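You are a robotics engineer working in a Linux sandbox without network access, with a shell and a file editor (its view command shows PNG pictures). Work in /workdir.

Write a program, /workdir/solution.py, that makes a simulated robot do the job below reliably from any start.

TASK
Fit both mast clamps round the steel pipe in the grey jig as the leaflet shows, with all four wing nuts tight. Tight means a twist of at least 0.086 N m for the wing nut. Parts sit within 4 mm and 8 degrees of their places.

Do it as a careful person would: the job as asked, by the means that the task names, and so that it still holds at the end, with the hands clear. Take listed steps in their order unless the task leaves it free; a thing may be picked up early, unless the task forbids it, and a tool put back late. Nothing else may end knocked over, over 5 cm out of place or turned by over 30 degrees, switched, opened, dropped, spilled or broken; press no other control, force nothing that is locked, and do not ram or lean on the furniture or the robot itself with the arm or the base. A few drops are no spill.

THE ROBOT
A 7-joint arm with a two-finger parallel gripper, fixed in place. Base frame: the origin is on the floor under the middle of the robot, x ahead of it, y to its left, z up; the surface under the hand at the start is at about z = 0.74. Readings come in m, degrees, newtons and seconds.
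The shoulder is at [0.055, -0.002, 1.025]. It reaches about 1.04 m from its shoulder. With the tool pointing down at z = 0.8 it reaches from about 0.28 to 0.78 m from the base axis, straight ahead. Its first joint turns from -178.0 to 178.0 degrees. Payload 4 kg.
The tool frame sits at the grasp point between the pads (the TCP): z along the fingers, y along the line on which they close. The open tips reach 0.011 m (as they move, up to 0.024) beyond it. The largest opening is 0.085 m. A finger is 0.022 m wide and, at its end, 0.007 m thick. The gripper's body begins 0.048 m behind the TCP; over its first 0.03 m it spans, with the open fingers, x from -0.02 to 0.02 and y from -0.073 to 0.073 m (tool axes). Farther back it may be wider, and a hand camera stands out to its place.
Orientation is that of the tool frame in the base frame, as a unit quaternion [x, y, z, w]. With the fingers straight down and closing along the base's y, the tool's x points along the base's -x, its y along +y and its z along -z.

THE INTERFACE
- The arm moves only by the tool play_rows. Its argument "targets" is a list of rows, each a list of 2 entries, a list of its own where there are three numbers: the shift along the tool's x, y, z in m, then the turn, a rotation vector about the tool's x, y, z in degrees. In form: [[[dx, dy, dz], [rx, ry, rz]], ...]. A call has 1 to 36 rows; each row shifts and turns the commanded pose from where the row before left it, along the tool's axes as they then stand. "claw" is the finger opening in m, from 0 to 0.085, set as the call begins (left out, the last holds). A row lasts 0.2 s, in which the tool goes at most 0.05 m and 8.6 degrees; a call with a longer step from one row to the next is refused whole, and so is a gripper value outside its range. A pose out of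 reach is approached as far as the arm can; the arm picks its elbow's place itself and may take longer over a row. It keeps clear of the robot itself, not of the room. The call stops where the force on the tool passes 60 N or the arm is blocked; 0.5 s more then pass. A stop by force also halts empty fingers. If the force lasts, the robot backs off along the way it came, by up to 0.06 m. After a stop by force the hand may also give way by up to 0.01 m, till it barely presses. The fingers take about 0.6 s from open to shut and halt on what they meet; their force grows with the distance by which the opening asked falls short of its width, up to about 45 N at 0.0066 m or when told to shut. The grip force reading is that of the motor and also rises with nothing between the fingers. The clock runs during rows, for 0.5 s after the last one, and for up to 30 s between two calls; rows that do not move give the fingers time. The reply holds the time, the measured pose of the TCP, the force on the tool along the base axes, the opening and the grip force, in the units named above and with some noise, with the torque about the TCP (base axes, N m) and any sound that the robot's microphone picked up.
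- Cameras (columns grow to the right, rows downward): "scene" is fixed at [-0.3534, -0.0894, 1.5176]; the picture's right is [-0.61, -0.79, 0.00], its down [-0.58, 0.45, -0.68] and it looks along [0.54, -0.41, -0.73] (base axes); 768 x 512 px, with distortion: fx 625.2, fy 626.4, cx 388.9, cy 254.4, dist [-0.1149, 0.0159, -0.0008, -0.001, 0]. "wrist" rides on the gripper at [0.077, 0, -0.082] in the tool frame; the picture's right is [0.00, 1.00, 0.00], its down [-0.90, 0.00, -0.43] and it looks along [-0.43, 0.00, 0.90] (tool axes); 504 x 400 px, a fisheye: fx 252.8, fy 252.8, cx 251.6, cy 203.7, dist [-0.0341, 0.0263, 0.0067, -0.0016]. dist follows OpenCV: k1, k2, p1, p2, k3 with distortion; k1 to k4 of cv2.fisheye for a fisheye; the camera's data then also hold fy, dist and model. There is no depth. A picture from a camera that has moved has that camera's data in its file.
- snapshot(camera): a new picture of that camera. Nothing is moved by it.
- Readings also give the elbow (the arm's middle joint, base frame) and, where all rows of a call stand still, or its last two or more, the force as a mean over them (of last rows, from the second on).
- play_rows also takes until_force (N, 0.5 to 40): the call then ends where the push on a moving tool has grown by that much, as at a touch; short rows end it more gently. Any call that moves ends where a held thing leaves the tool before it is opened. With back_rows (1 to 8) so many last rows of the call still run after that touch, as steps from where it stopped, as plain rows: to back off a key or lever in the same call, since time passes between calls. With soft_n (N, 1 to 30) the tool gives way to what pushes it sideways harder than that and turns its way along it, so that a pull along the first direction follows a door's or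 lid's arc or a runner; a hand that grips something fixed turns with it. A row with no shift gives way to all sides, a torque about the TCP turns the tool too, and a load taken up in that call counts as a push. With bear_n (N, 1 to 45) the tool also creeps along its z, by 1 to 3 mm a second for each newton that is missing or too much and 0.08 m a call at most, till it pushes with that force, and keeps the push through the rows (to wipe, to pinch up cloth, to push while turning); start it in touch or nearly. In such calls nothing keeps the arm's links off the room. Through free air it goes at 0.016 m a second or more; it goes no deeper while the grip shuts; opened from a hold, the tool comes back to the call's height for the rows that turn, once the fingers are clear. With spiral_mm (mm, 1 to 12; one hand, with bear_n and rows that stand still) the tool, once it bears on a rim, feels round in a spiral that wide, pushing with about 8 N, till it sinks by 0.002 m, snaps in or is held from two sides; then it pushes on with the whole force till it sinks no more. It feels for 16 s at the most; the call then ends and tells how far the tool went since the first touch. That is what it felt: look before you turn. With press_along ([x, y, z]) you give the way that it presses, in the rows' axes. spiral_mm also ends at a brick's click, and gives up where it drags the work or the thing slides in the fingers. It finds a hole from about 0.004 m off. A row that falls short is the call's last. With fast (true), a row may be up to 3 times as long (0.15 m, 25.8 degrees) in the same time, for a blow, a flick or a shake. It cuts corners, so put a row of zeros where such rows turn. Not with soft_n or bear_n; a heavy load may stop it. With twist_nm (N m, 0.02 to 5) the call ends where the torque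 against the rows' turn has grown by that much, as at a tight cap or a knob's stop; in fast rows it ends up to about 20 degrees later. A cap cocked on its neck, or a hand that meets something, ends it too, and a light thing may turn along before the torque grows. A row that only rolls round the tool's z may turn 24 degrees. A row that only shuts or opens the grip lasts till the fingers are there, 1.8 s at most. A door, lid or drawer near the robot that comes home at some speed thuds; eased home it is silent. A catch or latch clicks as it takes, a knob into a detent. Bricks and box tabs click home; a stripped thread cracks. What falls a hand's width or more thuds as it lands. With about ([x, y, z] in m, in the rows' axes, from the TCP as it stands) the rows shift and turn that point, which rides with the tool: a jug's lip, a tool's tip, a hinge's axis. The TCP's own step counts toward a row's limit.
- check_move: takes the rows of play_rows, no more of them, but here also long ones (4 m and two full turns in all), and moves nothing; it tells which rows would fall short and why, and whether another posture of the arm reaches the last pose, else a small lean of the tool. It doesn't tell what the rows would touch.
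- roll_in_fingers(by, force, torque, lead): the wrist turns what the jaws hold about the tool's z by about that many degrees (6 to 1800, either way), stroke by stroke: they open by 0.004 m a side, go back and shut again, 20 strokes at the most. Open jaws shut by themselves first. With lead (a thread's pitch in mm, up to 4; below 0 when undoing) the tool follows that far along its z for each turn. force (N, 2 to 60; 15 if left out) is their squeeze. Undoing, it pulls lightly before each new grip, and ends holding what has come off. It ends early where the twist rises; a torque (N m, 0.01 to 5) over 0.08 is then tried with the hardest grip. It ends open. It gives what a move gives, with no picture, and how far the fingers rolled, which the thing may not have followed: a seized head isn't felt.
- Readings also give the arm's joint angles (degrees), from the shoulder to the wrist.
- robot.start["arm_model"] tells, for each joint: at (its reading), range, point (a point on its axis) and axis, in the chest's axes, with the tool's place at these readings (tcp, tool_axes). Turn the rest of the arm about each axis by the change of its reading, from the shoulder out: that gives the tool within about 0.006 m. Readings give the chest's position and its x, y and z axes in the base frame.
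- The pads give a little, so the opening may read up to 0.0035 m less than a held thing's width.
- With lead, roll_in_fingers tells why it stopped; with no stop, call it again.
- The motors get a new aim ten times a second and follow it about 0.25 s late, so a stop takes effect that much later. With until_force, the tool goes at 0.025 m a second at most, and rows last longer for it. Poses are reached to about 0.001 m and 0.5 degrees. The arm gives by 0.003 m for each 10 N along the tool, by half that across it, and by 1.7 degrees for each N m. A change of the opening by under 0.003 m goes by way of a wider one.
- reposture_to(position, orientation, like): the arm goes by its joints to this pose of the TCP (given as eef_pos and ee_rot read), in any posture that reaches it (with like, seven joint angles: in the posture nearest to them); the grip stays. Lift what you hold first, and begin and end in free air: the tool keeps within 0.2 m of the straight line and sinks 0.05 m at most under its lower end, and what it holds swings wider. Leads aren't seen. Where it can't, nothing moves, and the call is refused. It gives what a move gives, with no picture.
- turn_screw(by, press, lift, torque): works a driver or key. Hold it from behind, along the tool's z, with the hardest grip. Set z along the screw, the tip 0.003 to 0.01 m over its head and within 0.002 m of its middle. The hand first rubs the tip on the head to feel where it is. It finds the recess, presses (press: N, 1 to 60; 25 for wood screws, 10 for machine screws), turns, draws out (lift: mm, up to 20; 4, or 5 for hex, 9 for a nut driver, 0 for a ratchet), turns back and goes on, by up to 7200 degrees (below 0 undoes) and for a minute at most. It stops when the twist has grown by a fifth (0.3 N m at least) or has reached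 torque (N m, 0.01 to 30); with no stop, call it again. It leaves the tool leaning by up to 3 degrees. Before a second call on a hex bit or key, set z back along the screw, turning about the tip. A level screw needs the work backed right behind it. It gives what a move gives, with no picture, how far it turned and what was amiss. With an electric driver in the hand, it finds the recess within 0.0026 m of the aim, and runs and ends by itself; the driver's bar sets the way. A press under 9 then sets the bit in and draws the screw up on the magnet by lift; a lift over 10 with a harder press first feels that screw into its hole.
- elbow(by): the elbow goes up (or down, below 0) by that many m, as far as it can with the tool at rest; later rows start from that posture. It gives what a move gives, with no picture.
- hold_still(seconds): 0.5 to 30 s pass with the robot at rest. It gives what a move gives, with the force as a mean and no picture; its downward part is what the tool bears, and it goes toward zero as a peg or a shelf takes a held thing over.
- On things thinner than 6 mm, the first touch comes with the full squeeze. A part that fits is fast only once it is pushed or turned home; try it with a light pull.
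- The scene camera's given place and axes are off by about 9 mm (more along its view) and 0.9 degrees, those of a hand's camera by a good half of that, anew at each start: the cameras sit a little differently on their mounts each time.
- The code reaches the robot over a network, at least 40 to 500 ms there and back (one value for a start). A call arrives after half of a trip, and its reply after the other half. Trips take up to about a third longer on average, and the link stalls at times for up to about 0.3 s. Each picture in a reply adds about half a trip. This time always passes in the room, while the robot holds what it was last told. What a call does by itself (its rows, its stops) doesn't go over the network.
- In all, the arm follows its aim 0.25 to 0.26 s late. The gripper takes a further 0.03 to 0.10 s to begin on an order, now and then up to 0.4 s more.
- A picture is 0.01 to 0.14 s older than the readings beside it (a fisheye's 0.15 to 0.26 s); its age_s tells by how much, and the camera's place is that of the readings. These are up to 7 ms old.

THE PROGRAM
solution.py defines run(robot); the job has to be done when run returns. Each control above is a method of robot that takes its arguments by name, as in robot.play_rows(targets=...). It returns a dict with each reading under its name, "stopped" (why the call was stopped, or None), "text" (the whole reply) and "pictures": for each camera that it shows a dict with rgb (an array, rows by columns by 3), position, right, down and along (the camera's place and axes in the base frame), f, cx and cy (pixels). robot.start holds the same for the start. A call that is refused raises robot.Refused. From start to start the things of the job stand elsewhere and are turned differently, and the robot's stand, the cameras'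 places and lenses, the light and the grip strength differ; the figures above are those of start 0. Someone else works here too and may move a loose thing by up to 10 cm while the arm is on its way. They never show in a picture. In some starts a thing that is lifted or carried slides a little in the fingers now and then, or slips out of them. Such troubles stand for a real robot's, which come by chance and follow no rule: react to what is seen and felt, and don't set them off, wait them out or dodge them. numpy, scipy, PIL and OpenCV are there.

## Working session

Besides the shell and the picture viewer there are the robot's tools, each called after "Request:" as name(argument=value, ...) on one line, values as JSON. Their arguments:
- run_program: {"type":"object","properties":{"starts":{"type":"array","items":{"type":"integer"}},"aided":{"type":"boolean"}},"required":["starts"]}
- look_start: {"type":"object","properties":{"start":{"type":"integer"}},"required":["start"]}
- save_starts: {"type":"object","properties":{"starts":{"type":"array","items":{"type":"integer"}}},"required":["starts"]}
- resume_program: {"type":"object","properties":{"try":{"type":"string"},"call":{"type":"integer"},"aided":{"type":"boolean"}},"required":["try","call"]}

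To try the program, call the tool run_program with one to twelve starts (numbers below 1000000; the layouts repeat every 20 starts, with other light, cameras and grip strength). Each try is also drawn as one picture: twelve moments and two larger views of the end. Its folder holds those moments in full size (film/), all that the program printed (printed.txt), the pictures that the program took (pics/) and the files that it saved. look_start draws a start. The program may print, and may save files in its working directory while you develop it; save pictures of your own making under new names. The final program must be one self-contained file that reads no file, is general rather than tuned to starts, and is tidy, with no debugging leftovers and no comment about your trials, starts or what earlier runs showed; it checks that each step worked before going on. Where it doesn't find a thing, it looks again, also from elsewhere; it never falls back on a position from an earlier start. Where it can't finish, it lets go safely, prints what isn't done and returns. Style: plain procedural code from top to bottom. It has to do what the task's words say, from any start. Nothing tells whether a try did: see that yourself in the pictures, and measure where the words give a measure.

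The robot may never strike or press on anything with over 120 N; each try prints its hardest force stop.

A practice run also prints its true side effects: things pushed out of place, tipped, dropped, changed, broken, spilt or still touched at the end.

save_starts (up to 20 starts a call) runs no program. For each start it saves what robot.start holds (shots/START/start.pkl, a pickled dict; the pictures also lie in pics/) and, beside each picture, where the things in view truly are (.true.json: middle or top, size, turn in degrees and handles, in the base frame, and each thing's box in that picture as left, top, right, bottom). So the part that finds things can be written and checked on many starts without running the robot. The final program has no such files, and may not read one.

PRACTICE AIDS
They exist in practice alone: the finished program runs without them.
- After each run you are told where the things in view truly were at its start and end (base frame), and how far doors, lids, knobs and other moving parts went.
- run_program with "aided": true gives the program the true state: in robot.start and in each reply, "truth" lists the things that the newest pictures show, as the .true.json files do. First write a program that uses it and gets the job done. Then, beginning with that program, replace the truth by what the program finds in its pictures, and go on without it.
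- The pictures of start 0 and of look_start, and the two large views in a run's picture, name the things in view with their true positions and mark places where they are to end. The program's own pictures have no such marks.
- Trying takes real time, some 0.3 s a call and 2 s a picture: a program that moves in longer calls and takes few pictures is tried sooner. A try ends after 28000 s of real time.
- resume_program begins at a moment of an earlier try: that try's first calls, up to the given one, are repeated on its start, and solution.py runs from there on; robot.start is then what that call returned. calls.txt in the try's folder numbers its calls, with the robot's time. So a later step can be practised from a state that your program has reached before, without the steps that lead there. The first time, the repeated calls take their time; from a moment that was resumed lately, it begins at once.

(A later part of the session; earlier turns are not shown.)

View /workdir/pics/leaf.png

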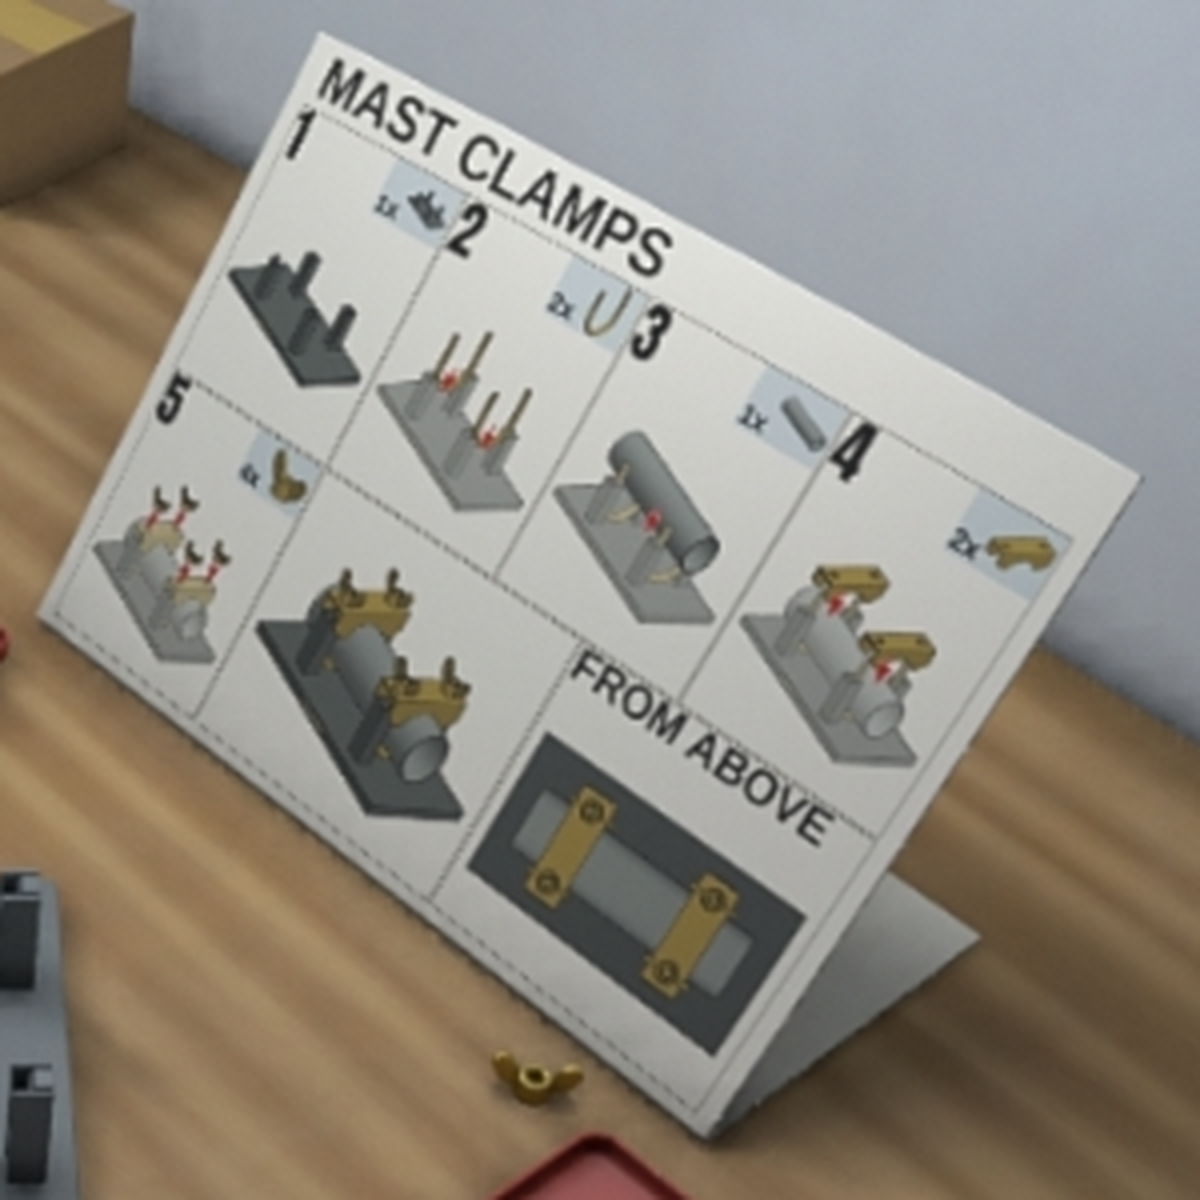

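View /workdir/pics/m0.png

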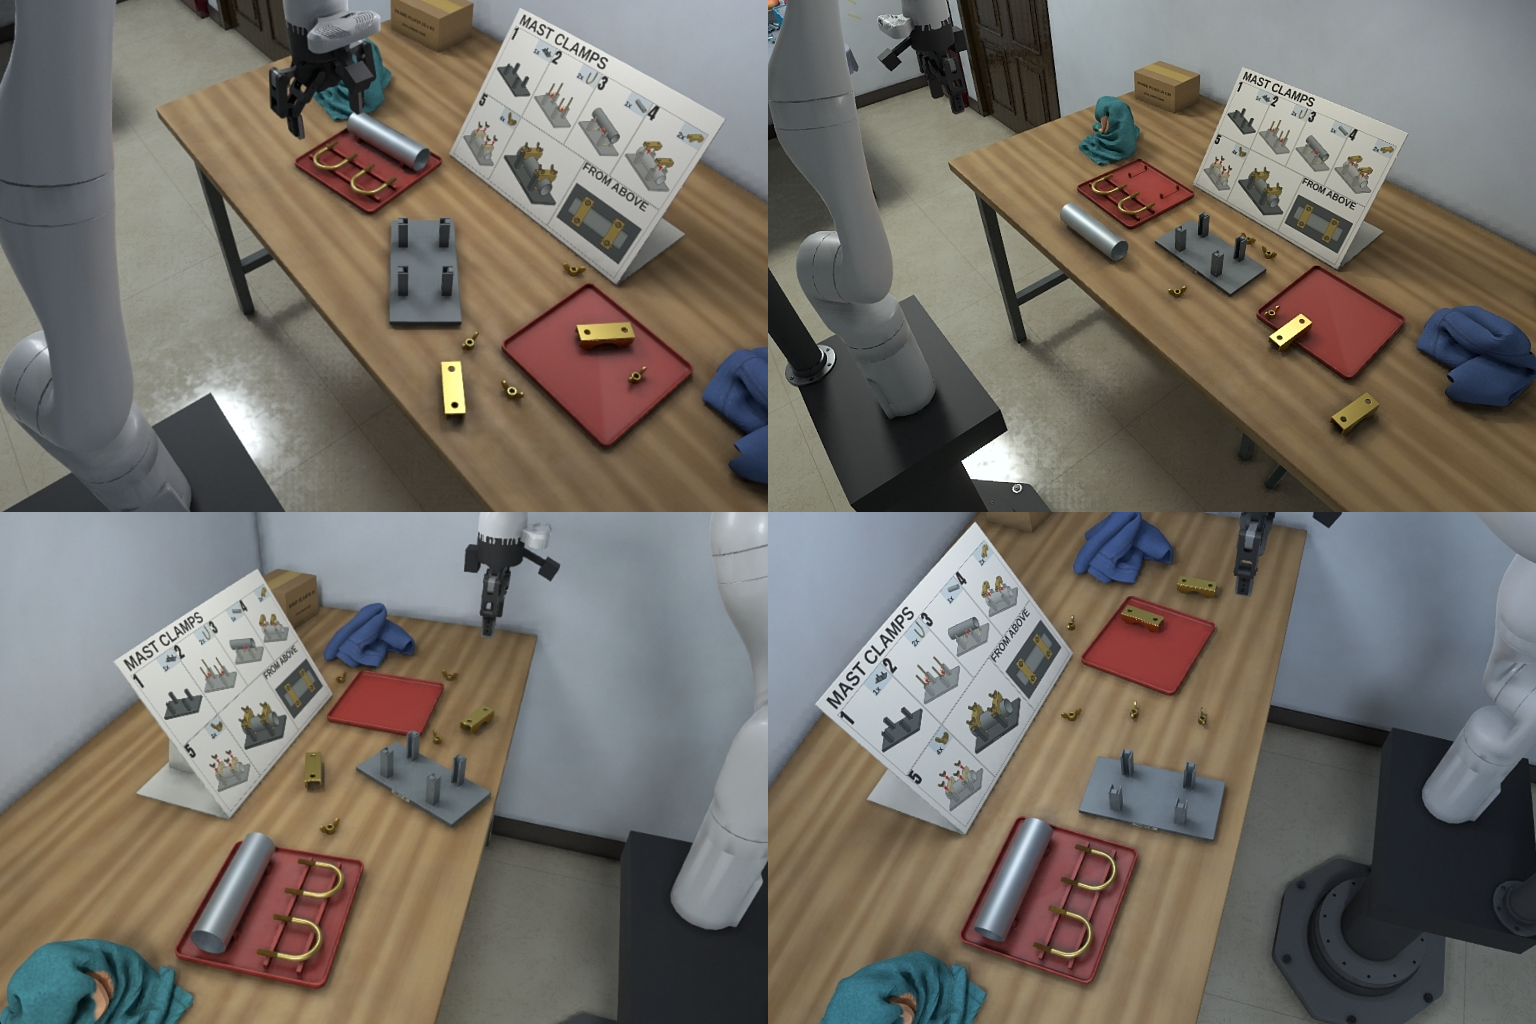

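View /workdir/pics/m1.png

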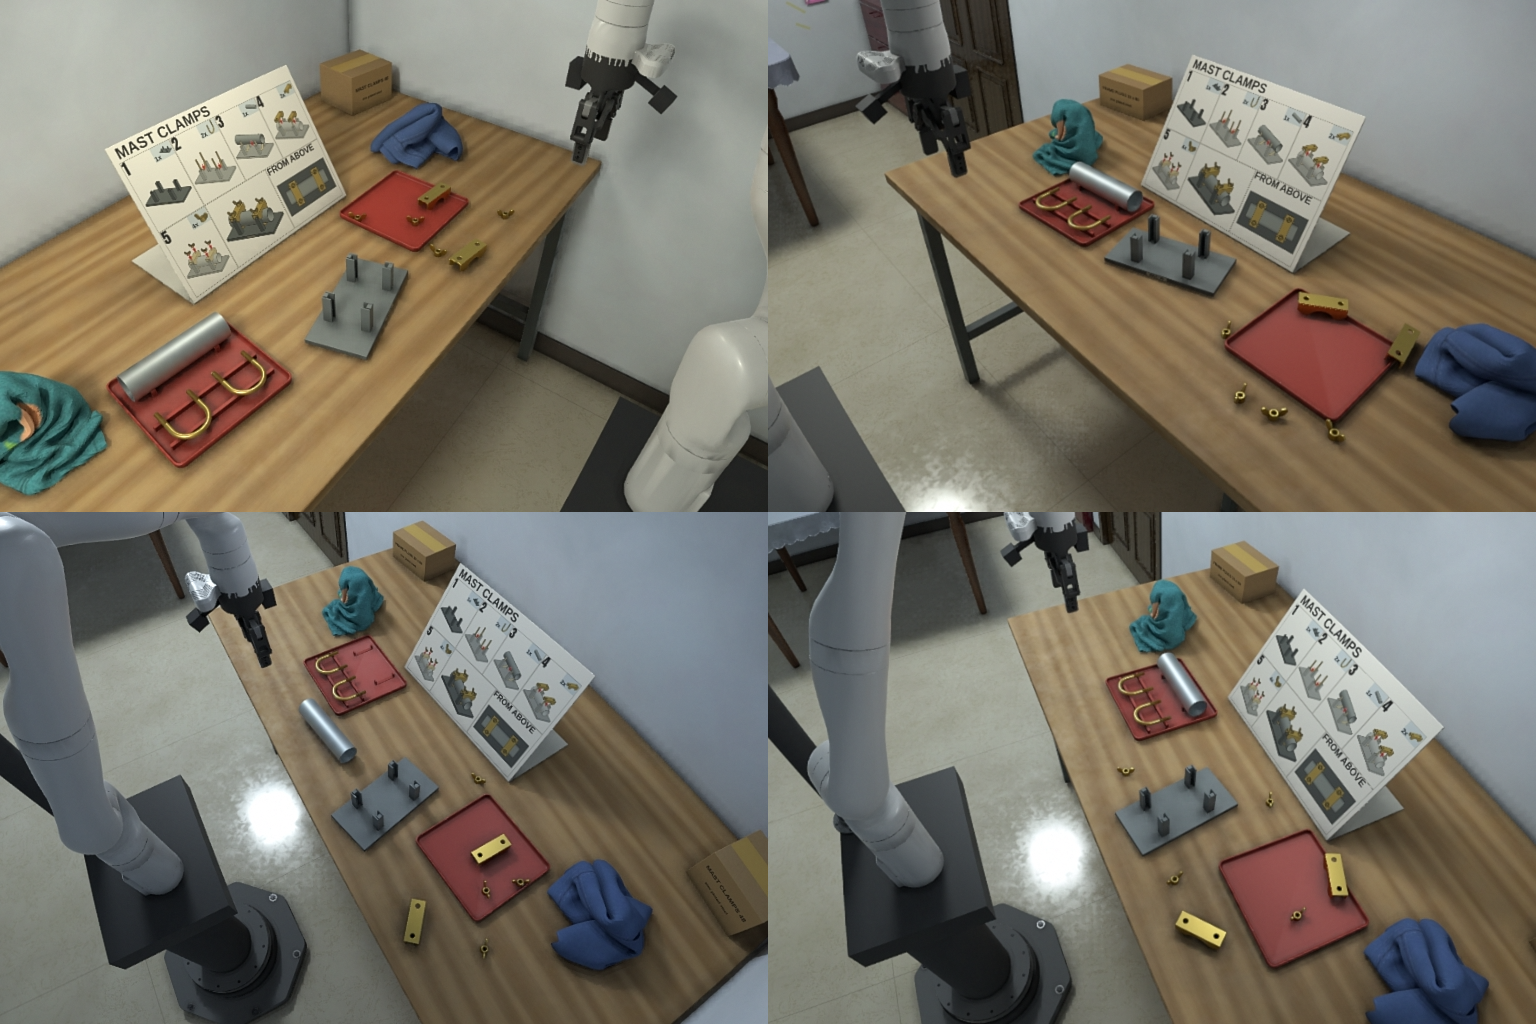

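View /workdir/pics/m2.png

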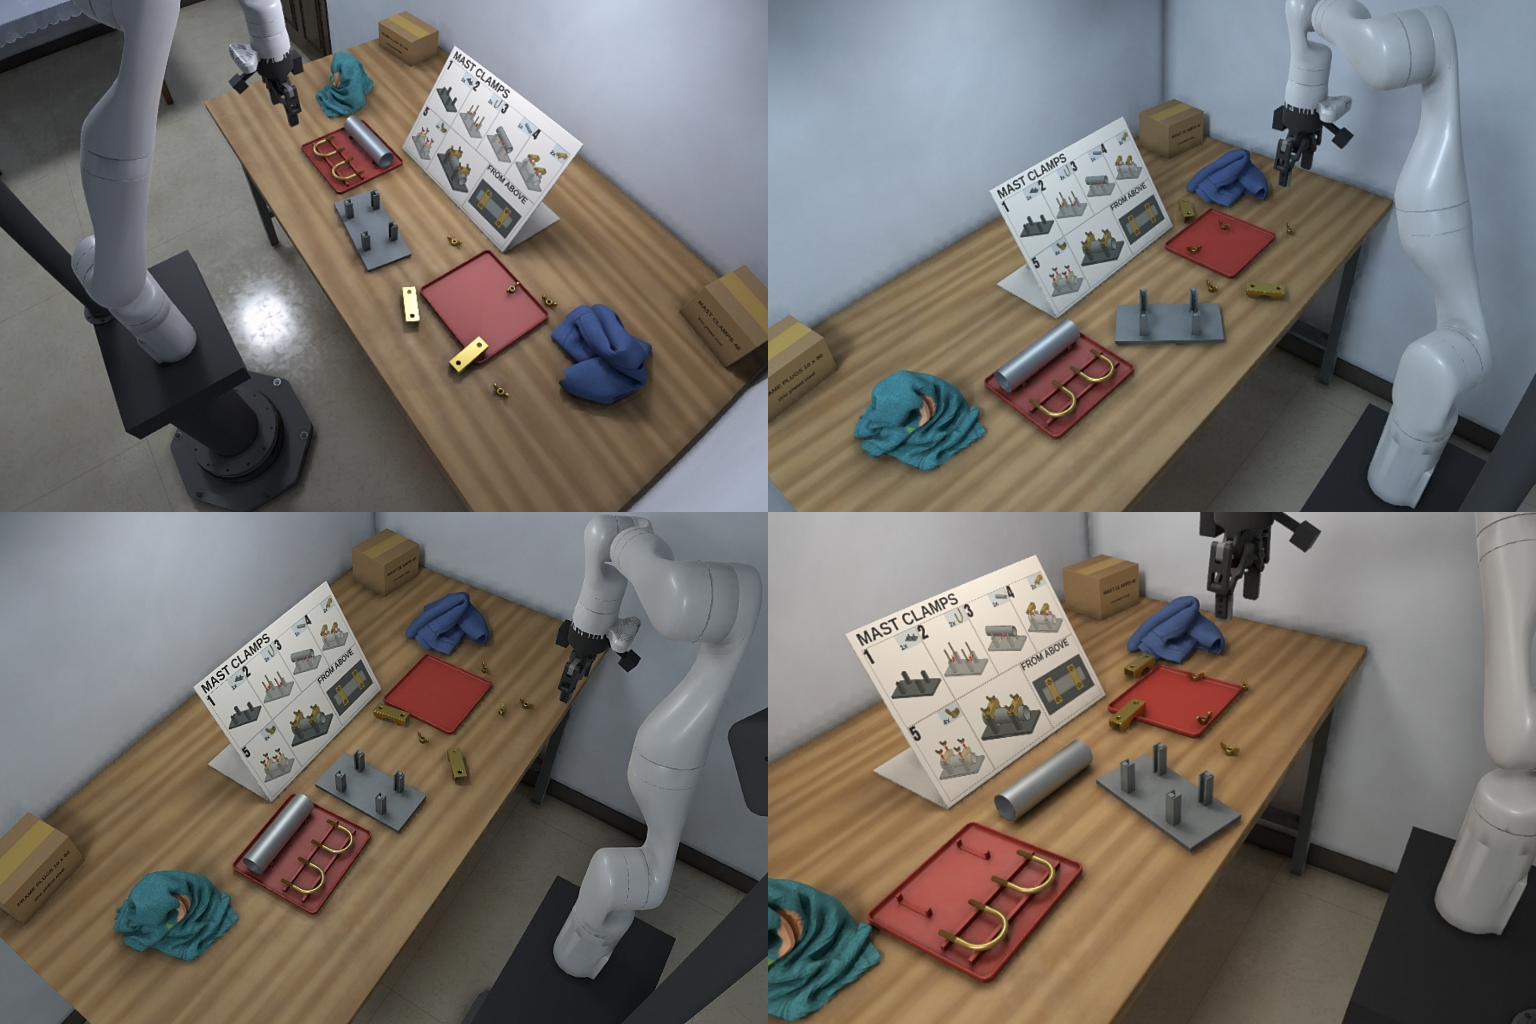

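View /workdir/pics/m3.png

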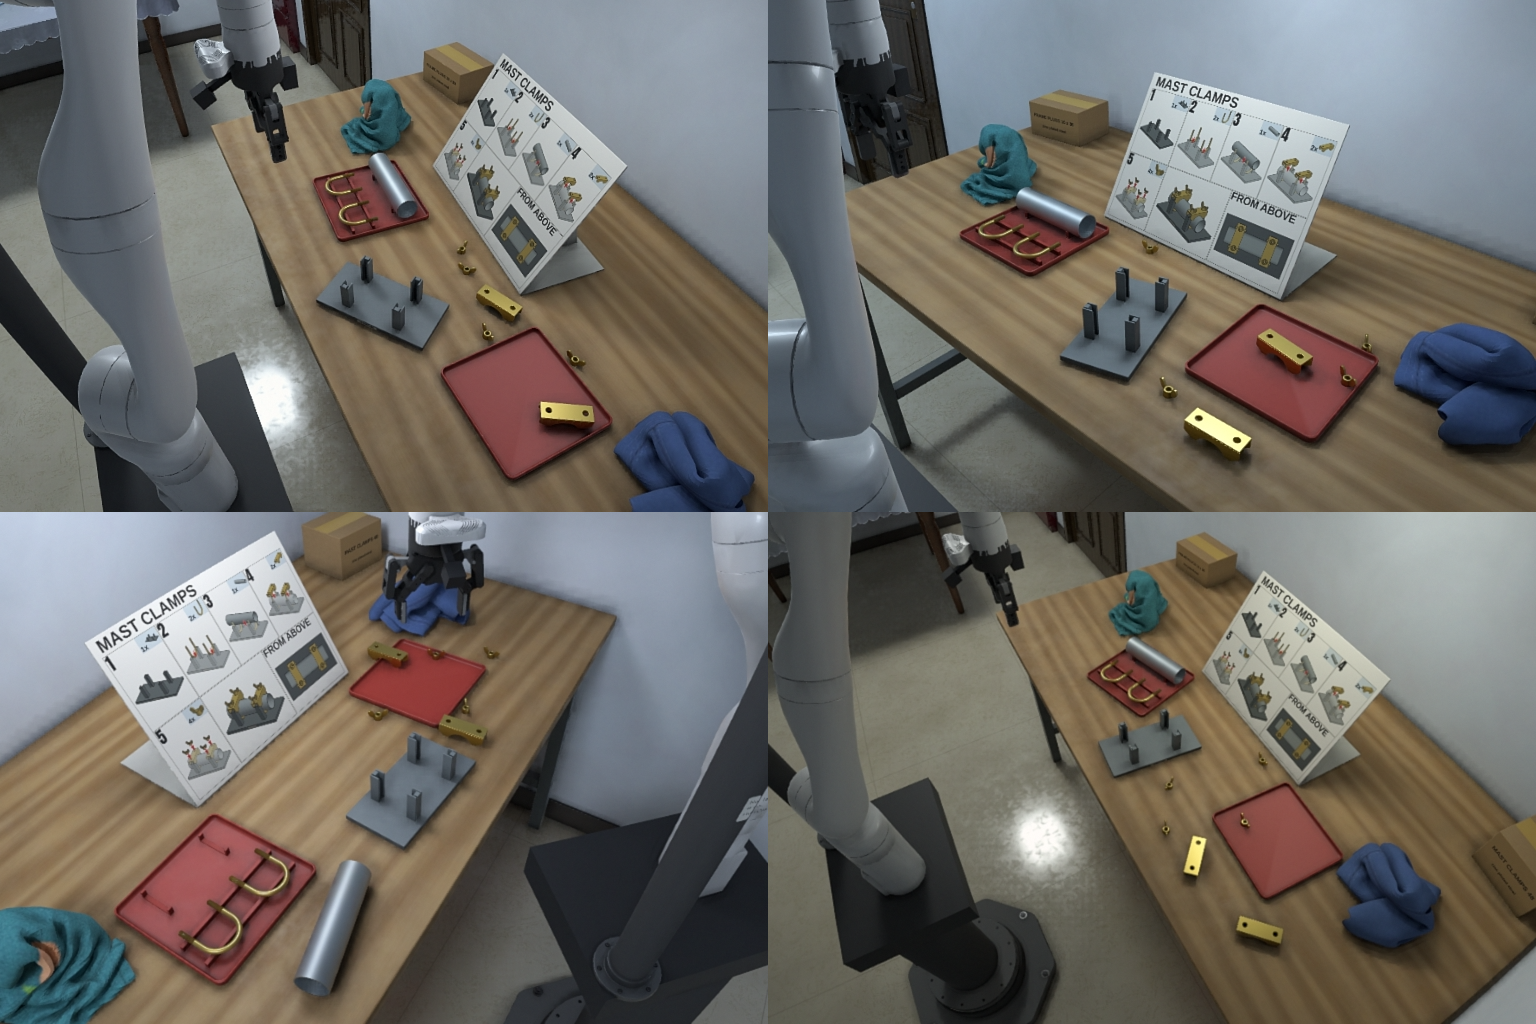

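View /workdir/pics/m4.png

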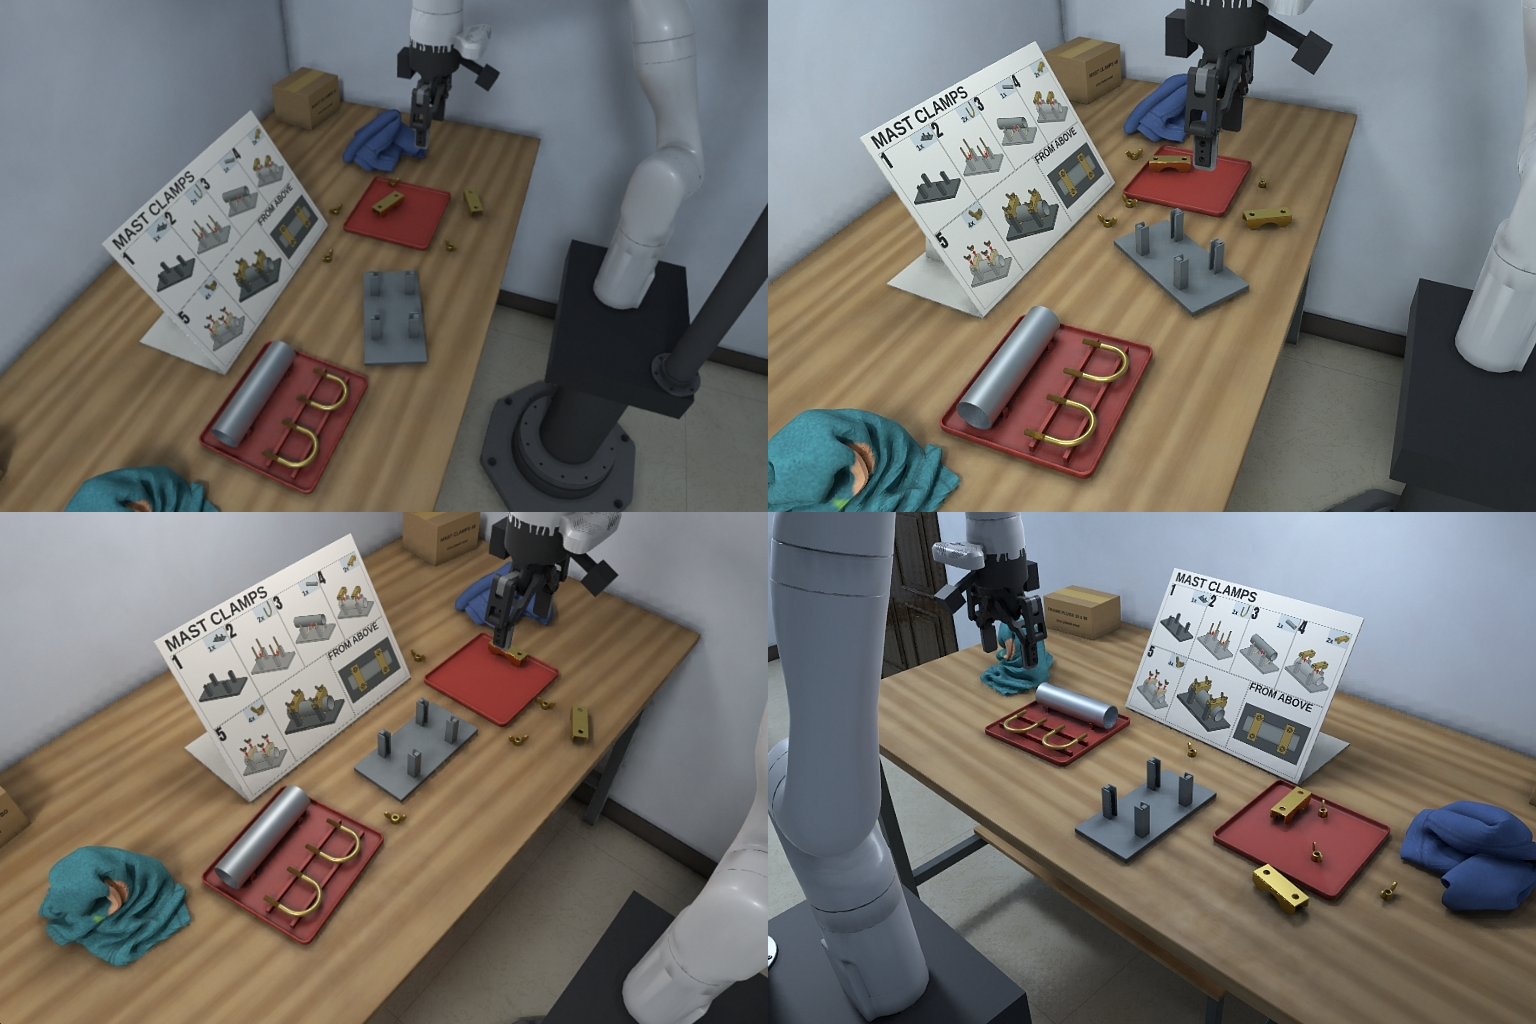

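```bash
cd /workdir; cat > lay.py <<'E'
import pickle,json,numpy as np
for i in range(20):
    s=pickle.load(open(f'shots/{i}/start.pkl','rb'))
    t=json.load(open(f'shots/{i}/pics/000_scene.true.json'))['things']
    print(i,s['eef_pos'],s['ee_rot'],s['joint angles'],s['chest position'],np.round(s['pictures']['scene']['position'],2))
    print('   ',' | '.join(f"{x['name'].split()[-1]} {x['centre'][0]:.2f},{x['centre'][1]:.2f},{x['centre'][2]:.3f} {x['yaw']:.0f}/{x['tilt']}" for x in t))
print({(x['name'],tuple(x['size'])) for i in range(20) for x in json.load(open(f'shots/{i}/pics/000_scene.true.json'))['things']})
E
python3 lay.py
```

```text
0 [0.2611, -0.4215, 1.0282] [0.001, 1.0, 0.0, 0.0] [-64.2, 22.6, 0.6, 81.3, -0.3, 76.1, -115.2] [0.0001, -0.0002, 1.0248] [-0.35 -0.09  1.52]
    jig 0.16,-0.51,0.773 143/0 | pipe 0.45,-0.65,0.770 -170/8 | u-bolt 0.48,-0.55,0.758 100/90 | saddle -0.11,-0.64,0.756 -34/0 | u-bolt 0.38,-0.56,0.758 100/90 | saddle -0.04,-0.40,0.752 54/0 | nut 0.00,-0.48,0.750 99/0 | nut -0.09,-0.47,0.750 13/0 | nut 0.01,-0.71,0.750 -143/0 | nut -0.19,-0.63,0.754 -93/0 | tray 0.44,-0.60,0.749 -170/0
1 [0.3564, 0.2906, 1.0665] [0.0, 1.0, 0.0, 0.0] [41.5, 14.7, -3.6, 85.6, 0.9, 79.7, 134.8] [-0.0001, 0.0001, 1.0249] [ 0.05 -0.65  1.48]
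    jig 0.68,-0.10,0.773 -90/0 | pipe 0.54,0.12,0.764 91/0 | u-bolt 0.67,0.24,0.758 179/90 | saddle 0.57,-0.52,0.752 81/0 | u-bolt 0.67,0.14,0.758 179/90 | saddle 0.63,-0.35,0.754 85/4 | nut 0.78,-0.18,0.750 93/0 | nut 0.78,-0.12,0.750 -86/0 | nut 0.55,-0.13,0.750 -26/0 | nut 0.64,-0.29,0.754 -8/0
2 [0.4485, -0.3066, 0.9892] [0.0, 1.0, 0.0, 0.0] [-29.6, 27.9, 14.2, 80.8, -6.9, 72.1, -135.7] [-0.0, -0.0001, 1.0248] [0.33 0.63 1.39]
    jig 0.52,-0.14,0.773 154/0 | pipe 0.69,0.19,0.770 -84/8 | u-bolt 0.59,0.23,0.758 -174/90 | saddle 0.71,-0.10,0.752 23/0 | u-bolt 0.60,0.13,0.758 -174/90 | saddle 0.46,-0.36,0.752 157/0 | nut 0.63,0.02,0.750 -124/0 | nut 0.53,-0.28,0.750 127/0 | nut 0.79,-0.44,0.750 -105/0 | nut 0.56,-0.53,0.750 1/0 | tray 0.66,-0.38,0.746 -90/0
3 [0.4578, -0.0446, 1.0879] [0.0, 1.0, 0.0, 0.001] [48.1, 32.6, 93.4, 86.7, -32.7, 94.5, -137.0] [0.0001, 0.0, 1.0249] [0.4  0.62 1.58]
    jig 0.54,0.13,0.773 -178/0 | pipe 0.69,0.34,0.770 -92/8 | u-bolt 0.59,0.39,0.758 178/90 | saddle 0.59,-0.39,0.752 91/0 | u-bolt 0.59,0.28,0.758 178/90 | saddle 0.67,-0.26,0.756 -100/0 | nut 0.62,-0.03,0.750 -84/0 | nut 0.81,-0.21,0.750 95/0 | nut 0.50,-0.05,0.750 -72/0 | nut 0.73,0.01,0.750 -144/0 | tray 0.64,-0.21,0.746 -100/0
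4 [0.3489, -0.2819, 1.0503] [0.0, 1.0, 0.0, 0.0] [-42.7, 13.4, 2.3, 90.2, -0.6, 76.4, -134.9] [0.0001, 0.0001, 1.0248] [0.14 0.52 1.49]
    jig 0.61,-0.04,0.773 -73/0 | pipe 0.76,0.24,0.770 -95/8 | u-bolt 0.66,0.30,0.758 175/90 | saddle 0.52,-0.27,0.752 173/0 | u-bolt 0.65,0.19,0.758 175/90 | saddle 0.67,-0.39,0.756 175/1 | nut 0.53,-0.43,0.750 39/0 | nut 0.76,-0.23,0.754 29/0 | nut 0.57,-0.25,0.750 -176/0 | nut 0.66,-0.30,0.754 32/0
5 [0.4272, 0.1776, 1.0216] [0.0, 1.0, 0.0, 0.0] [-2.9, 19.4, -39.0, 92.4, 12.6, 72.7, 141.7] [0.0003, -0.0001, 1.0249] [ 0.13 -0.59  1.42]
    jig 0.75,0.04,0.773 -70/0 | pipe 0.80,0.30,0.770 -86/8 | u-bolt 0.70,0.34,0.758 -176/90 | saddle 0.84,-0.24,0.756 33/0 | u-bolt 0.71,0.24,0.758 -176/90 | saddle 0.86,-0.38,0.754 100/9 | nut 0.61,-0.32,0.750 134/0 | nut 0.68,-0.16,0.750 21/0 | nut 0.60,-0.26,0.750 -165/0 | nut 0.65,-0.40,0.750 76/0 | tray 0.75,0.29,0.749 -86/0
6 [0.4209, 0.185, 1.0425] [0.0, 1.0, 0.0, 0.0] [-0.2, 17.6, -36.6, 90.0, 10.7, 76.0, 142.2] [0.0, 0.0, 1.0247] [ 0.31 -0.51  1.66]
    jig 0.55,-0.08,0.773 -167/0 | pipe 0.51,0.14,0.764 -82/0 | u-bolt 0.61,0.34,0.758 -180/90 | saddle 0.68,-0.29,0.756 -90/0 | u-bolt 0.61,0.24,0.758 -180/90 | saddle 0.47,-0.34,0.752 -41/0 | nut 0.69,-0.38,0.754 150/0 | nut 0.56,-0.45,0.750 -135/0 | nut 0.62,-0.35,0.754 69/0 | nut 0.75,-0.14,0.750 -65/0 | tray 0.66,0.29,0.749 -90/0
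7 [0.4766, 0.2611, 1.0526] [0.0, 1.0, 0.0, 0.0] [21.5, 26.6, -17.4, 72.0, 7.7, 82.5, 141.8] [0.0001, 0.0, 1.0248] [ 0.31 -0.57  1.58]
    jig 0.56,-0.08,0.773 -173/0 | pipe 0.71,0.22,0.770 -91/8 | u-bolt 0.61,0.28,0.758 179/90 | saddle 0.76,-0.34,0.756 154/0 | u-bolt 0.61,0.17,0.758 179/90 | saddle 0.49,-0.32,0.752 -142/0 | nut 0.50,0.05,0.750 -27/0 | nut 0.49,-0.22,0.750 14/0 | nut 0.74,-0.14,0.750 -121/0 | nut 0.66,-0.37,0.754 11/0 | tray 0.65,0.22,0.749 -91/0
8 [0.485, 0.2451, 0.9858] [0.0, 1.0, 0.0, 0.0] [12.3, 30.4, -28.7, 80.9, 14.8, 72.4, 137.8] [0.0, 0.0001, 1.0248] [ 0.24 -0.56  1.62]
    jig 0.56,0.03,0.773 81/0 | pipe 0.70,0.27,0.770 -89/8 | u-bolt 0.60,0.32,0.758 -179/90 | saddle 0.55,-0.36,0.754 -84/4 | u-bolt 0.60,0.22,0.758 -179/90 | saddle 0.52,-0.20,0.752 -28/0 | nut 0.56,-0.45,0.750 -77/0 | nut 0.73,-0.29,0.754 -178/0 | nut 0.78,-0.36,0.750 -74/0 | nut 0.70,-0.12,0.750 -63/0 | tray 0.65,0.27,0.749 -89/0
9 [0.4527, -0.3007, 1.0478] [0.0, 1.0, 0.0, 0.0] [-22.9, 26.6, 24.4, 73.3, -10.8, 82.4, -133.6] [-0.0, 0.0, 1.0247] [0.01 0.69 1.64]
    jig 0.58,-0.07,0.773 39/0 | pipe 0.72,0.17,0.770 -91/8 | u-bolt 0.62,0.23,0.758 179/90 | saddle 0.47,-0.28,0.752 119/0 | u-bolt 0.61,0.12,0.758 179/90 | saddle 0.80,-0.43,0.752 -134/0 | nut 0.68,-0.43,0.754 166/0 | nut 0.69,-0.31,0.754 42/0 | nut 0.58,-0.22,0.750 165/0 | nut 0.55,-0.53,0.750 143/0 | tray 0.66,-0.38,0.746 -90/0
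10 [0.292, -0.3552, 1.0178] [0.0, 1.0, 0.0, 0.0] [-56.7, 17.4, 0.6, 91.0, -0.2, 71.6, -122.8] [-0.0001, 0.0, 1.0249] [0.1  0.56 1.83]
    jig 0.59,-0.09,0.773 0/0 | pipe 0.67,0.12,0.770 -86/8 | u-bolt 0.57,0.16,0.758 -176/90 | saddle 0.47,-0.25,0.752 42/0 | u-bolt 0.57,0.06,0.758 -176/90 | saddle 0.68,-0.30,0.752 -81/0 | nut 0.58,-0.28,0.750 -17/0 | nut 0.43,-0.52,0.750 174/0 | nut 0.47,-0.47,0.750 109/0 | nut 0.57,-0.57,0.750 137/0 | tray 0.63,-0.43,0.746 -90/0
11 [0.4556, -0.0647, 1.0612] [0.001, 1.0, 0.0, 0.001] [117.8, -43.9, 80.3, 90.7, 43.5, 96.1, 144.6] [-0.0001, -0.0002, 1.0248] [0.15 0.68 1.38]
    jig 0.52,0.01,0.773 -18/0 | pipe 0.70,0.08,0.764 85/0 | u-bolt 0.59,0.35,0.758 -177/90 | saddle 0.79,-0.35,0.752 -2/0 | u-bolt 0.60,0.25,0.758 -177/90 | saddle 0.70,-0.17,0.754 177/4 | nut 0.56,-0.40,0.750 125/0 | nut 0.57,-0.23,0.754 -113/0 | nut 0.66,-0.37,0.754 24/0 | nut 0.49,-0.17,0.750 177/0 | tray 0.66,-0.28,0.746 -90/0
12 [0.3215, 0.3475, 1.047] [0.0, 1.0, 0.0, 0.0] [52.6, 17.7, -0.2, 85.0, 0.0, 77.3, 127.1] [0.0, 0.0001, 1.0248] [ 0.18 -0.37  1.52]
    jig 0.44,0.20,0.773 -56/0 | pipe 0.59,0.47,0.770 -95/8 | u-bolt 0.50,0.53,0.758 175/90 | saddle 0.62,0.10,0.752 22/0 | u-bolt 0.49,0.43,0.758 175/90 | saddle 0.59,-0.14,0.756 -123/0 | nut 0.64,0.25,0.750 27/0 | nut 0.62,0.20,0.750 129/0 | nut 0.68,-0.06,0.750 -73/0 | nut 0.57,0.05,0.750 85/0 | tray 0.54,0.48,0.749 -95/0
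13 [0.3337, 0.3731, 1.0083] [0.0, 1.0, 0.0, 0.0] [49.3, 23.1, -6.4, 84.6, 2.6, 72.4, 124.1] [-0.0001, 0.0002, 1.0249] [-0.01 -0.43  1.34]
    jig 0.53,0.10,0.773 -163/0 | pipe 0.67,0.43,0.770 -89/8 | u-bolt 0.57,0.48,0.758 -179/90 | saddle 0.62,-0.12,0.756 -10/0 | u-bolt 0.57,0.37,0.758 -179/90 | saddle 0.44,-0.14,0.752 2/0 | nut 0.72,0.22,0.750 -89/0 | nut 0.72,-0.21,0.750 33/0 | nut 0.64,-0.22,0.754 61/0 | nut 0.46,-0.04,0.750 -104/0 | tray 0.62,0.43,0.749 -89/0
14 [0.4355, 0.2998, 0.9997] [0.0, 1.0, -0.001, 0.0] [29.1, 26.4, -14.6, 81.8, 6.8, 72.6, 135.6] [0.0001, -0.0002, 1.0249] [-0.34  0.56  1.48]
    jig 0.32,0.36,0.773 131/0 | pipe 0.09,0.53,0.764 151/0 | u-bolt 0.13,0.68,0.758 -135/90 | saddle 0.42,0.24,0.754 143/4 | u-bolt 0.20,0.61,0.758 -135/90 | saddle 0.68,0.31,0.755 131/4 | nut 0.66,0.21,0.754 -115/0 | nut 0.64,0.10,0.750 -141/0 | nut 0.51,0.37,0.750 82/0 | nut 0.49,0.21,0.750 -14/0 | tray 0.59,0.27,0.746 -45/0 | leaflet 0.58,0.61,0.873 -47/0
15 [0.4545, 0.2874, 1.048] [0.0, 1.0, 0.0, 0.0] [27.7, 25.8, -13.5, 73.6, 5.9, 81.3, 139.3] [0.0001, -0.0, 1.0248] [ 0.33 -0.57  1.62]
    jig 0.66,0.05,0.773 -6/0 | pipe 0.80,0.28,0.770 -73/8 | u-bolt 0.69,0.30,0.758 -163/90 | saddle 0.59,-0.25,0.752 -44/0 | u-bolt 0.72,0.20,0.758 -163/90 | saddle 0.62,-0.44,0.752 42/0 | nut 0.86,-0.12,0.750 82/0 | nut 0.73,-0.23,0.754 83/0 | nut 0.64,-0.07,0.750 31/0 | nut 0.58,-0.17,0.750 -115/0 | tray 0.74,0.27,0.749 -73/0
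16 [0.4513, 0.0862, 1.0801] [0.0, 1.0, 0.0, 0.0] [-32.2, 24.2, -66.9, 84.7, 22.2, 85.7, 145.4] [0.0, -0.0001, 1.0249] [0.26 0.81 1.5 ]
    jig 0.47,0.21,0.773 113/0 | pipe 0.61,0.46,0.770 -93/8 | u-bolt 0.52,0.52,0.758 177/90 | saddle 0.58,-0.08,0.756 158/0 | u-bolt 0.51,0.41,0.758 177/90 | saddle 0.40,-0.16,0.752 27/0 | nut 0.60,-0.17,0.754 -142/0 | nut 0.70,-0.03,0.750 57/0 | nut 0.65,0.12,0.750 82/0 | nut 0.41,-0.00,0.750 146/0 | tray 0.56,-0.08,0.746 -90/0 | leaflet 0.79,0.23,0.873 -90/0
17 [0.4243, 0.1772, 1.0768] [0.0, 1.0, 0.0, 0.0] [1.7, 15.7, -32.2, 85.0, 8.4, 81.7, 145.8] [0.0001, -0.0001, 1.0249] [0.27 0.74 1.36]
    jig 0.53,-0.02,0.773 -33/0 | pipe 0.65,0.29,0.770 -88/8 | u-bolt 0.55,0.34,0.758 -178/90 | saddle 0.66,-0.30,0.756 -70/0 | u-bolt 0.55,0.23,0.758 -178/90 | saddle 0.43,-0.19,0.752 121/0 | nut 0.69,-0.08,0.750 -179/0 | nut 0.47,-0.32,0.750 -68/0 | nut 0.68,-0.15,0.750 -17/0 | nut 0.75,-0.33,0.750 39/0 | tray 0.59,0.29,0.749 -88/0
18 [0.4393, -0.1356, 1.0875] [0.0, 1.0, 0.0, 0.0] [-1.3, 12.6, 23.9, 85.3, -5.1, 83.2, -154.7] [-0.0001, -0.0, 1.0249] [0.16 0.42 1.52]
    jig 0.59,-0.13,0.773 -90/0 | pipe 0.64,0.18,0.770 -79/8 | u-bolt 0.53,0.22,0.758 -169/90 | saddle 0.40,-0.37,0.752 31/0 | u-bolt 0.55,0.12,0.758 -169/90 | saddle 0.62,-0.46,0.756 88/0 | nut 0.52,0.01,0.750 30/0 | nut 0.76,-0.33,0.750 4/0 | nut 0.47,-0.27,0.750 45/0 | nut 0.48,-0.38,0.750 16/0
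19 [0.4093, 0.1599, 1.0066] [0.0, 1.0, 0.0, 0.001] [-7.1, 17.1, -40.9, 98.5, 12.0, 68.7, 143.1] [0.0, -0.0, 1.0249] [-0.08 -0.53  1.35]
    jig 0.51,-0.01,0.773 180/0 | pipe 0.66,0.31,0.770 -85/8 | u-bolt 0.56,0.35,0.758 -175/90 | saddle 0.67,-0.18,0.756 -90/0 | u-bolt 0.57,0.25,0.758 -175/90 | saddle 0.49,-0.27,0.752 165/0 | nut 0.70,0.05,0.750 60/0 | nut 0.59,-0.27,0.754 -133/0 | nut 0.69,-0.23,0.754 -148/0 | nut 0.59,-0.39,0.750 167/0 | tray 0.61,0.31,0.749 -85/0
{('red pipe tray', (0.215, 0.205, 0.018)), ('red saddle tray', (0.21, 0.2, 0.013)), ('short steel pipe', (0.18, 0.048, 0.048)), ('wing nut', (0.038, 0.016, 0.019)), ('grey clamp jig', (0.22, 0.11, 0.066)), ('mast clamps leaflet', (0.42, 0.193, 0.265)), ('pipe saddle', (0.028, 0.082, 0.024)), ('u-bolt', (0.008, 0.066, 0.077))}
```

```bash
cd /workdir; cat > lay2.py <<'E'
import pickle,json,numpy as np
for i in range(20):
    s=pickle.load(open(f'shots/{i}/start.pkl','rb'))
    m=s['arm_model']; P=np.array(m['point'])
    t=json.load(open(f'shots/{i}/pics/000_scene.true.json'))['things']
    w=s['pictures']['wrist']
    print(i,P[0],np.round([np.linalg.norm(P[3]-P[1]),np.linalg.norm(P[5]-P[3]),np.linalg.norm(m['tcp']-P[5])],4),w['f'],w['fy'],w['cx'],w['cy'],w['dist'],w['rgb'].shape,'tablez',t[0]['foot_top_z'][0],'far',np.round(max(np.hypot(x['centre'][0]-P[0][0],x['centre'][1]) for x in t if 'leaf' not in x['name']),2))
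E
python3 lay2.py
cat > lib0.py <<'E'
import numpy as np, pickle
from scipy.spatial.transform import Rotation as Rot
def pose(r): return np.array(r['eef_pos']), Rot.from_quat(r['ee_rot']).as_matrix()
def down(yaw):
    c,s=np.cos(np.radians(yaw)),np.sin(np.radians(yaw))
    return np.array([[c,s,0],[s,-c,0],[0,0,-1.]])
def rows_to(p0,R0,p1,R1,step=0.04,turn=8.0):
    rv=Rot.from_matrix(R0.T@R1).as_rotvec()
    n=int(max(1,np.ceil(np.linalg.norm(p1-p0)/step),np.ceil(np.degrees(np.linalg.norm(rv))/turn)))
    rows=[];R=R0
    for i in range(n):
        rows.append([list(map(float,R.T@(p1-p0)/n)),list(map(float,np.degrees(rv)/n))]); R=R@Rot.from_rotvec(rv/n).as_matrix()
    return rows
E
cat lib0.py > solution.py; cat >> solution.py <<'E'
import time
def run(robot):
    r=robot.start
    T={}
    for t in r['truth']: print(t)
    log=[]
    def go(p,R,**k):
        nonlocal r
        p0,R0=pose(r)
        r=robot.play_rows(targets=rows_to(p0,R0,np.array(p),R),**k)
        print(np.round(p,4),r['eef_pos'],r['stopped'],r['joint angles'],list(r['pictures']),r['time_s'])
    def snap(name):
        s=robot.snapshot(camera='wrist'); log.append((name,dict(s))); print(name,list(s.keys()))
    go([0.26,-0.45,0.95],down(180))
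    print(r['text'])
    go([0.19,-0.514,0.88],down(180)); snap('jig')
    go([0.19,-0.514,0.88],down(143)); snap('jig2')
    go([0.19,-0.514,0.85],down(233)); snap('jig3')
    go([0.19,-0.514,0.92],down(180))
    go([0.40,-0.563,0.85],down(190)); snap('u')
    go([0.46,-0.62,0.85],down(190)); snap('pipe')
    go([0.26,-0.45,0.95],down(180))
    go([0.03,-0.477,0.85],down(180))
    go([0.03,-0.477,0.785],down(180)); snap('nut')
    go([0.004,-0.477,0.785],down(189)); snap('nut2')
    go([-0.03,-0.403,0.81],down(144)); snap('saddle')
    go([-0.09,-0.403,0.785],down(144)); snap('saddle2')
    pickle.dump(log,open('log.pkl','wb'))
E
```

```text
0 [ 0.06    0.     -0.1284] [0.4208 0.3144 0.3095] 252.8 252.8 251.6 203.7 [-0.0341  0.0263  0.0067 -0.0016] (400, 504, 3) tablez 0.74 far 0.76
1 [ 0.06    0.     -0.1284] [0.4207 0.3144 0.3095] 252.8 252.8 251.6 203.7 [-0.0341  0.0263  0.0067 -0.0016] (400, 504, 3) tablez 0.74 far 0.74
2 [ 0.06    0.     -0.1284] [0.4208 0.3144 0.3095] 252.8 252.8 251.6 203.7 [-0.0341  0.0263  0.0067 -0.0016] (400, 504, 3) tablez 0.74 far 0.85
3 [ 0.06    0.     -0.1284] [0.4209 0.3144 0.3095] 252.8 252.8 251.6 203.7 [-0.0341  0.0263  0.0067 -0.0016] (400, 504, 3) tablez 0.74 far 0.78
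4 [ 0.06    0.     -0.1284] [0.4207 0.3144 0.3095] 252.8 252.8 251.6 203.7 [-0.0341  0.0263  0.0067 -0.0016] (400, 504, 3) tablez 0.74 far 0.74
5 [ 0.06    0.     -0.1284] [0.4208 0.3145 0.3095] 252.8 252.8 251.6 203.7 [-0.0341  0.0263  0.0067 -0.0016] (400, 504, 3) tablez 0.74 far 0.88
6 [ 0.06    0.     -0.1284] [0.4208 0.3144 0.3095] 252.8 252.8 251.6 203.7 [-0.0341  0.0263  0.0067 -0.0016] (400, 504, 3) tablez 0.74 far 0.73
7 [ 0.06    0.     -0.1284] [0.4208 0.3144 0.3095] 252.8 252.8 251.6 203.7 [-0.0341  0.0263  0.0067 -0.0016] (400, 504, 3) tablez 0.74 far 0.77
8 [ 0.06    0.     -0.1284] [0.4208 0.3144 0.3095] 252.8 252.8 251.6 203.7 [-0.0341  0.0263  0.0067 -0.0016] (400, 504, 3) tablez 0.74 far 0.8
9 [ 0.06    0.     -0.1284] [0.4208 0.3144 0.3095] 252.8 252.8 251.6 203.7 [-0.0341  0.0263  0.0067 -0.0016] (400, 504, 3) tablez 0.74 far 0.86
10 [ 0.06    0.     -0.1284] [0.4207 0.3144 0.3095] 252.8 252.8 251.6 203.7 [-0.0341  0.0263  0.0067 -0.0016] (400, 504, 3) tablez 0.74 far 0.77
11 [ 0.06    0.     -0.1284] [0.4209 0.3144 0.3095] 252.8 252.8 251.6 203.7 [-0.0341  0.0263  0.0067 -0.0016] (400, 504, 3) tablez 0.74 far 0.81
12 [ 0.06    0.     -0.1284] [0.4208 0.3144 0.3095] 252.8 252.8 251.6 203.7 [-0.0341  0.0263  0.0067 -0.0016] (400, 504, 3) tablez 0.74 far 0.71
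13 [ 0.06    0.     -0.1284] [0.4207 0.3145 0.3095] 252.8 252.8 251.6 203.7 [-0.0341  0.0263  0.0067 -0.0016] (400, 504, 3) tablez 0.74 far 0.75
14 [ 0.06    0.     -0.1284] [0.4208 0.3144 0.3095] 252.8 252.8 251.6 203.7 [-0.0341  0.0263  0.0067 -0.0016] (400, 504, 3) tablez 0.74 far 0.69
15 [ 0.06    0.     -0.1284] [0.4208 0.3144 0.3095] 252.8 252.8 251.6 203.7 [-0.0341  0.0263  0.0067 -0.0016] (400, 504, 3) tablez 0.74 far 0.81
16 [ 0.06    0.     -0.1284] [0.4208 0.3145 0.3095] 252.8 252.8 251.6 203.7 [-0.0341  0.0263  0.0067 -0.0016] (400, 504, 3) tablez 0.74 far 0.72
17 [ 0.06    0.     -0.1284] [0.4207 0.3145 0.3095] 252.8 252.8 251.6 203.7 [-0.0341  0.0263  0.0067 -0.0016] (400, 504, 3) tablez 0.74 far 0.76
18 [ 0.06    0.     -0.1284] [0.4208 0.3144 0.3095] 252.8 252.8 251.6 203.7 [-0.0341  0.0263  0.0067 -0.0016] (400, 504, 3) tablez 0.74 far 0.77
19 [ 0.06    0.     -0.1284] [0.4208 0.3145 0.3095] 252.8 252.8 251.6 203.7 [-0.0341  0.0263  0.0067 -0.0016] (400, 504, 3) tablez 0.74 far 0.68
```

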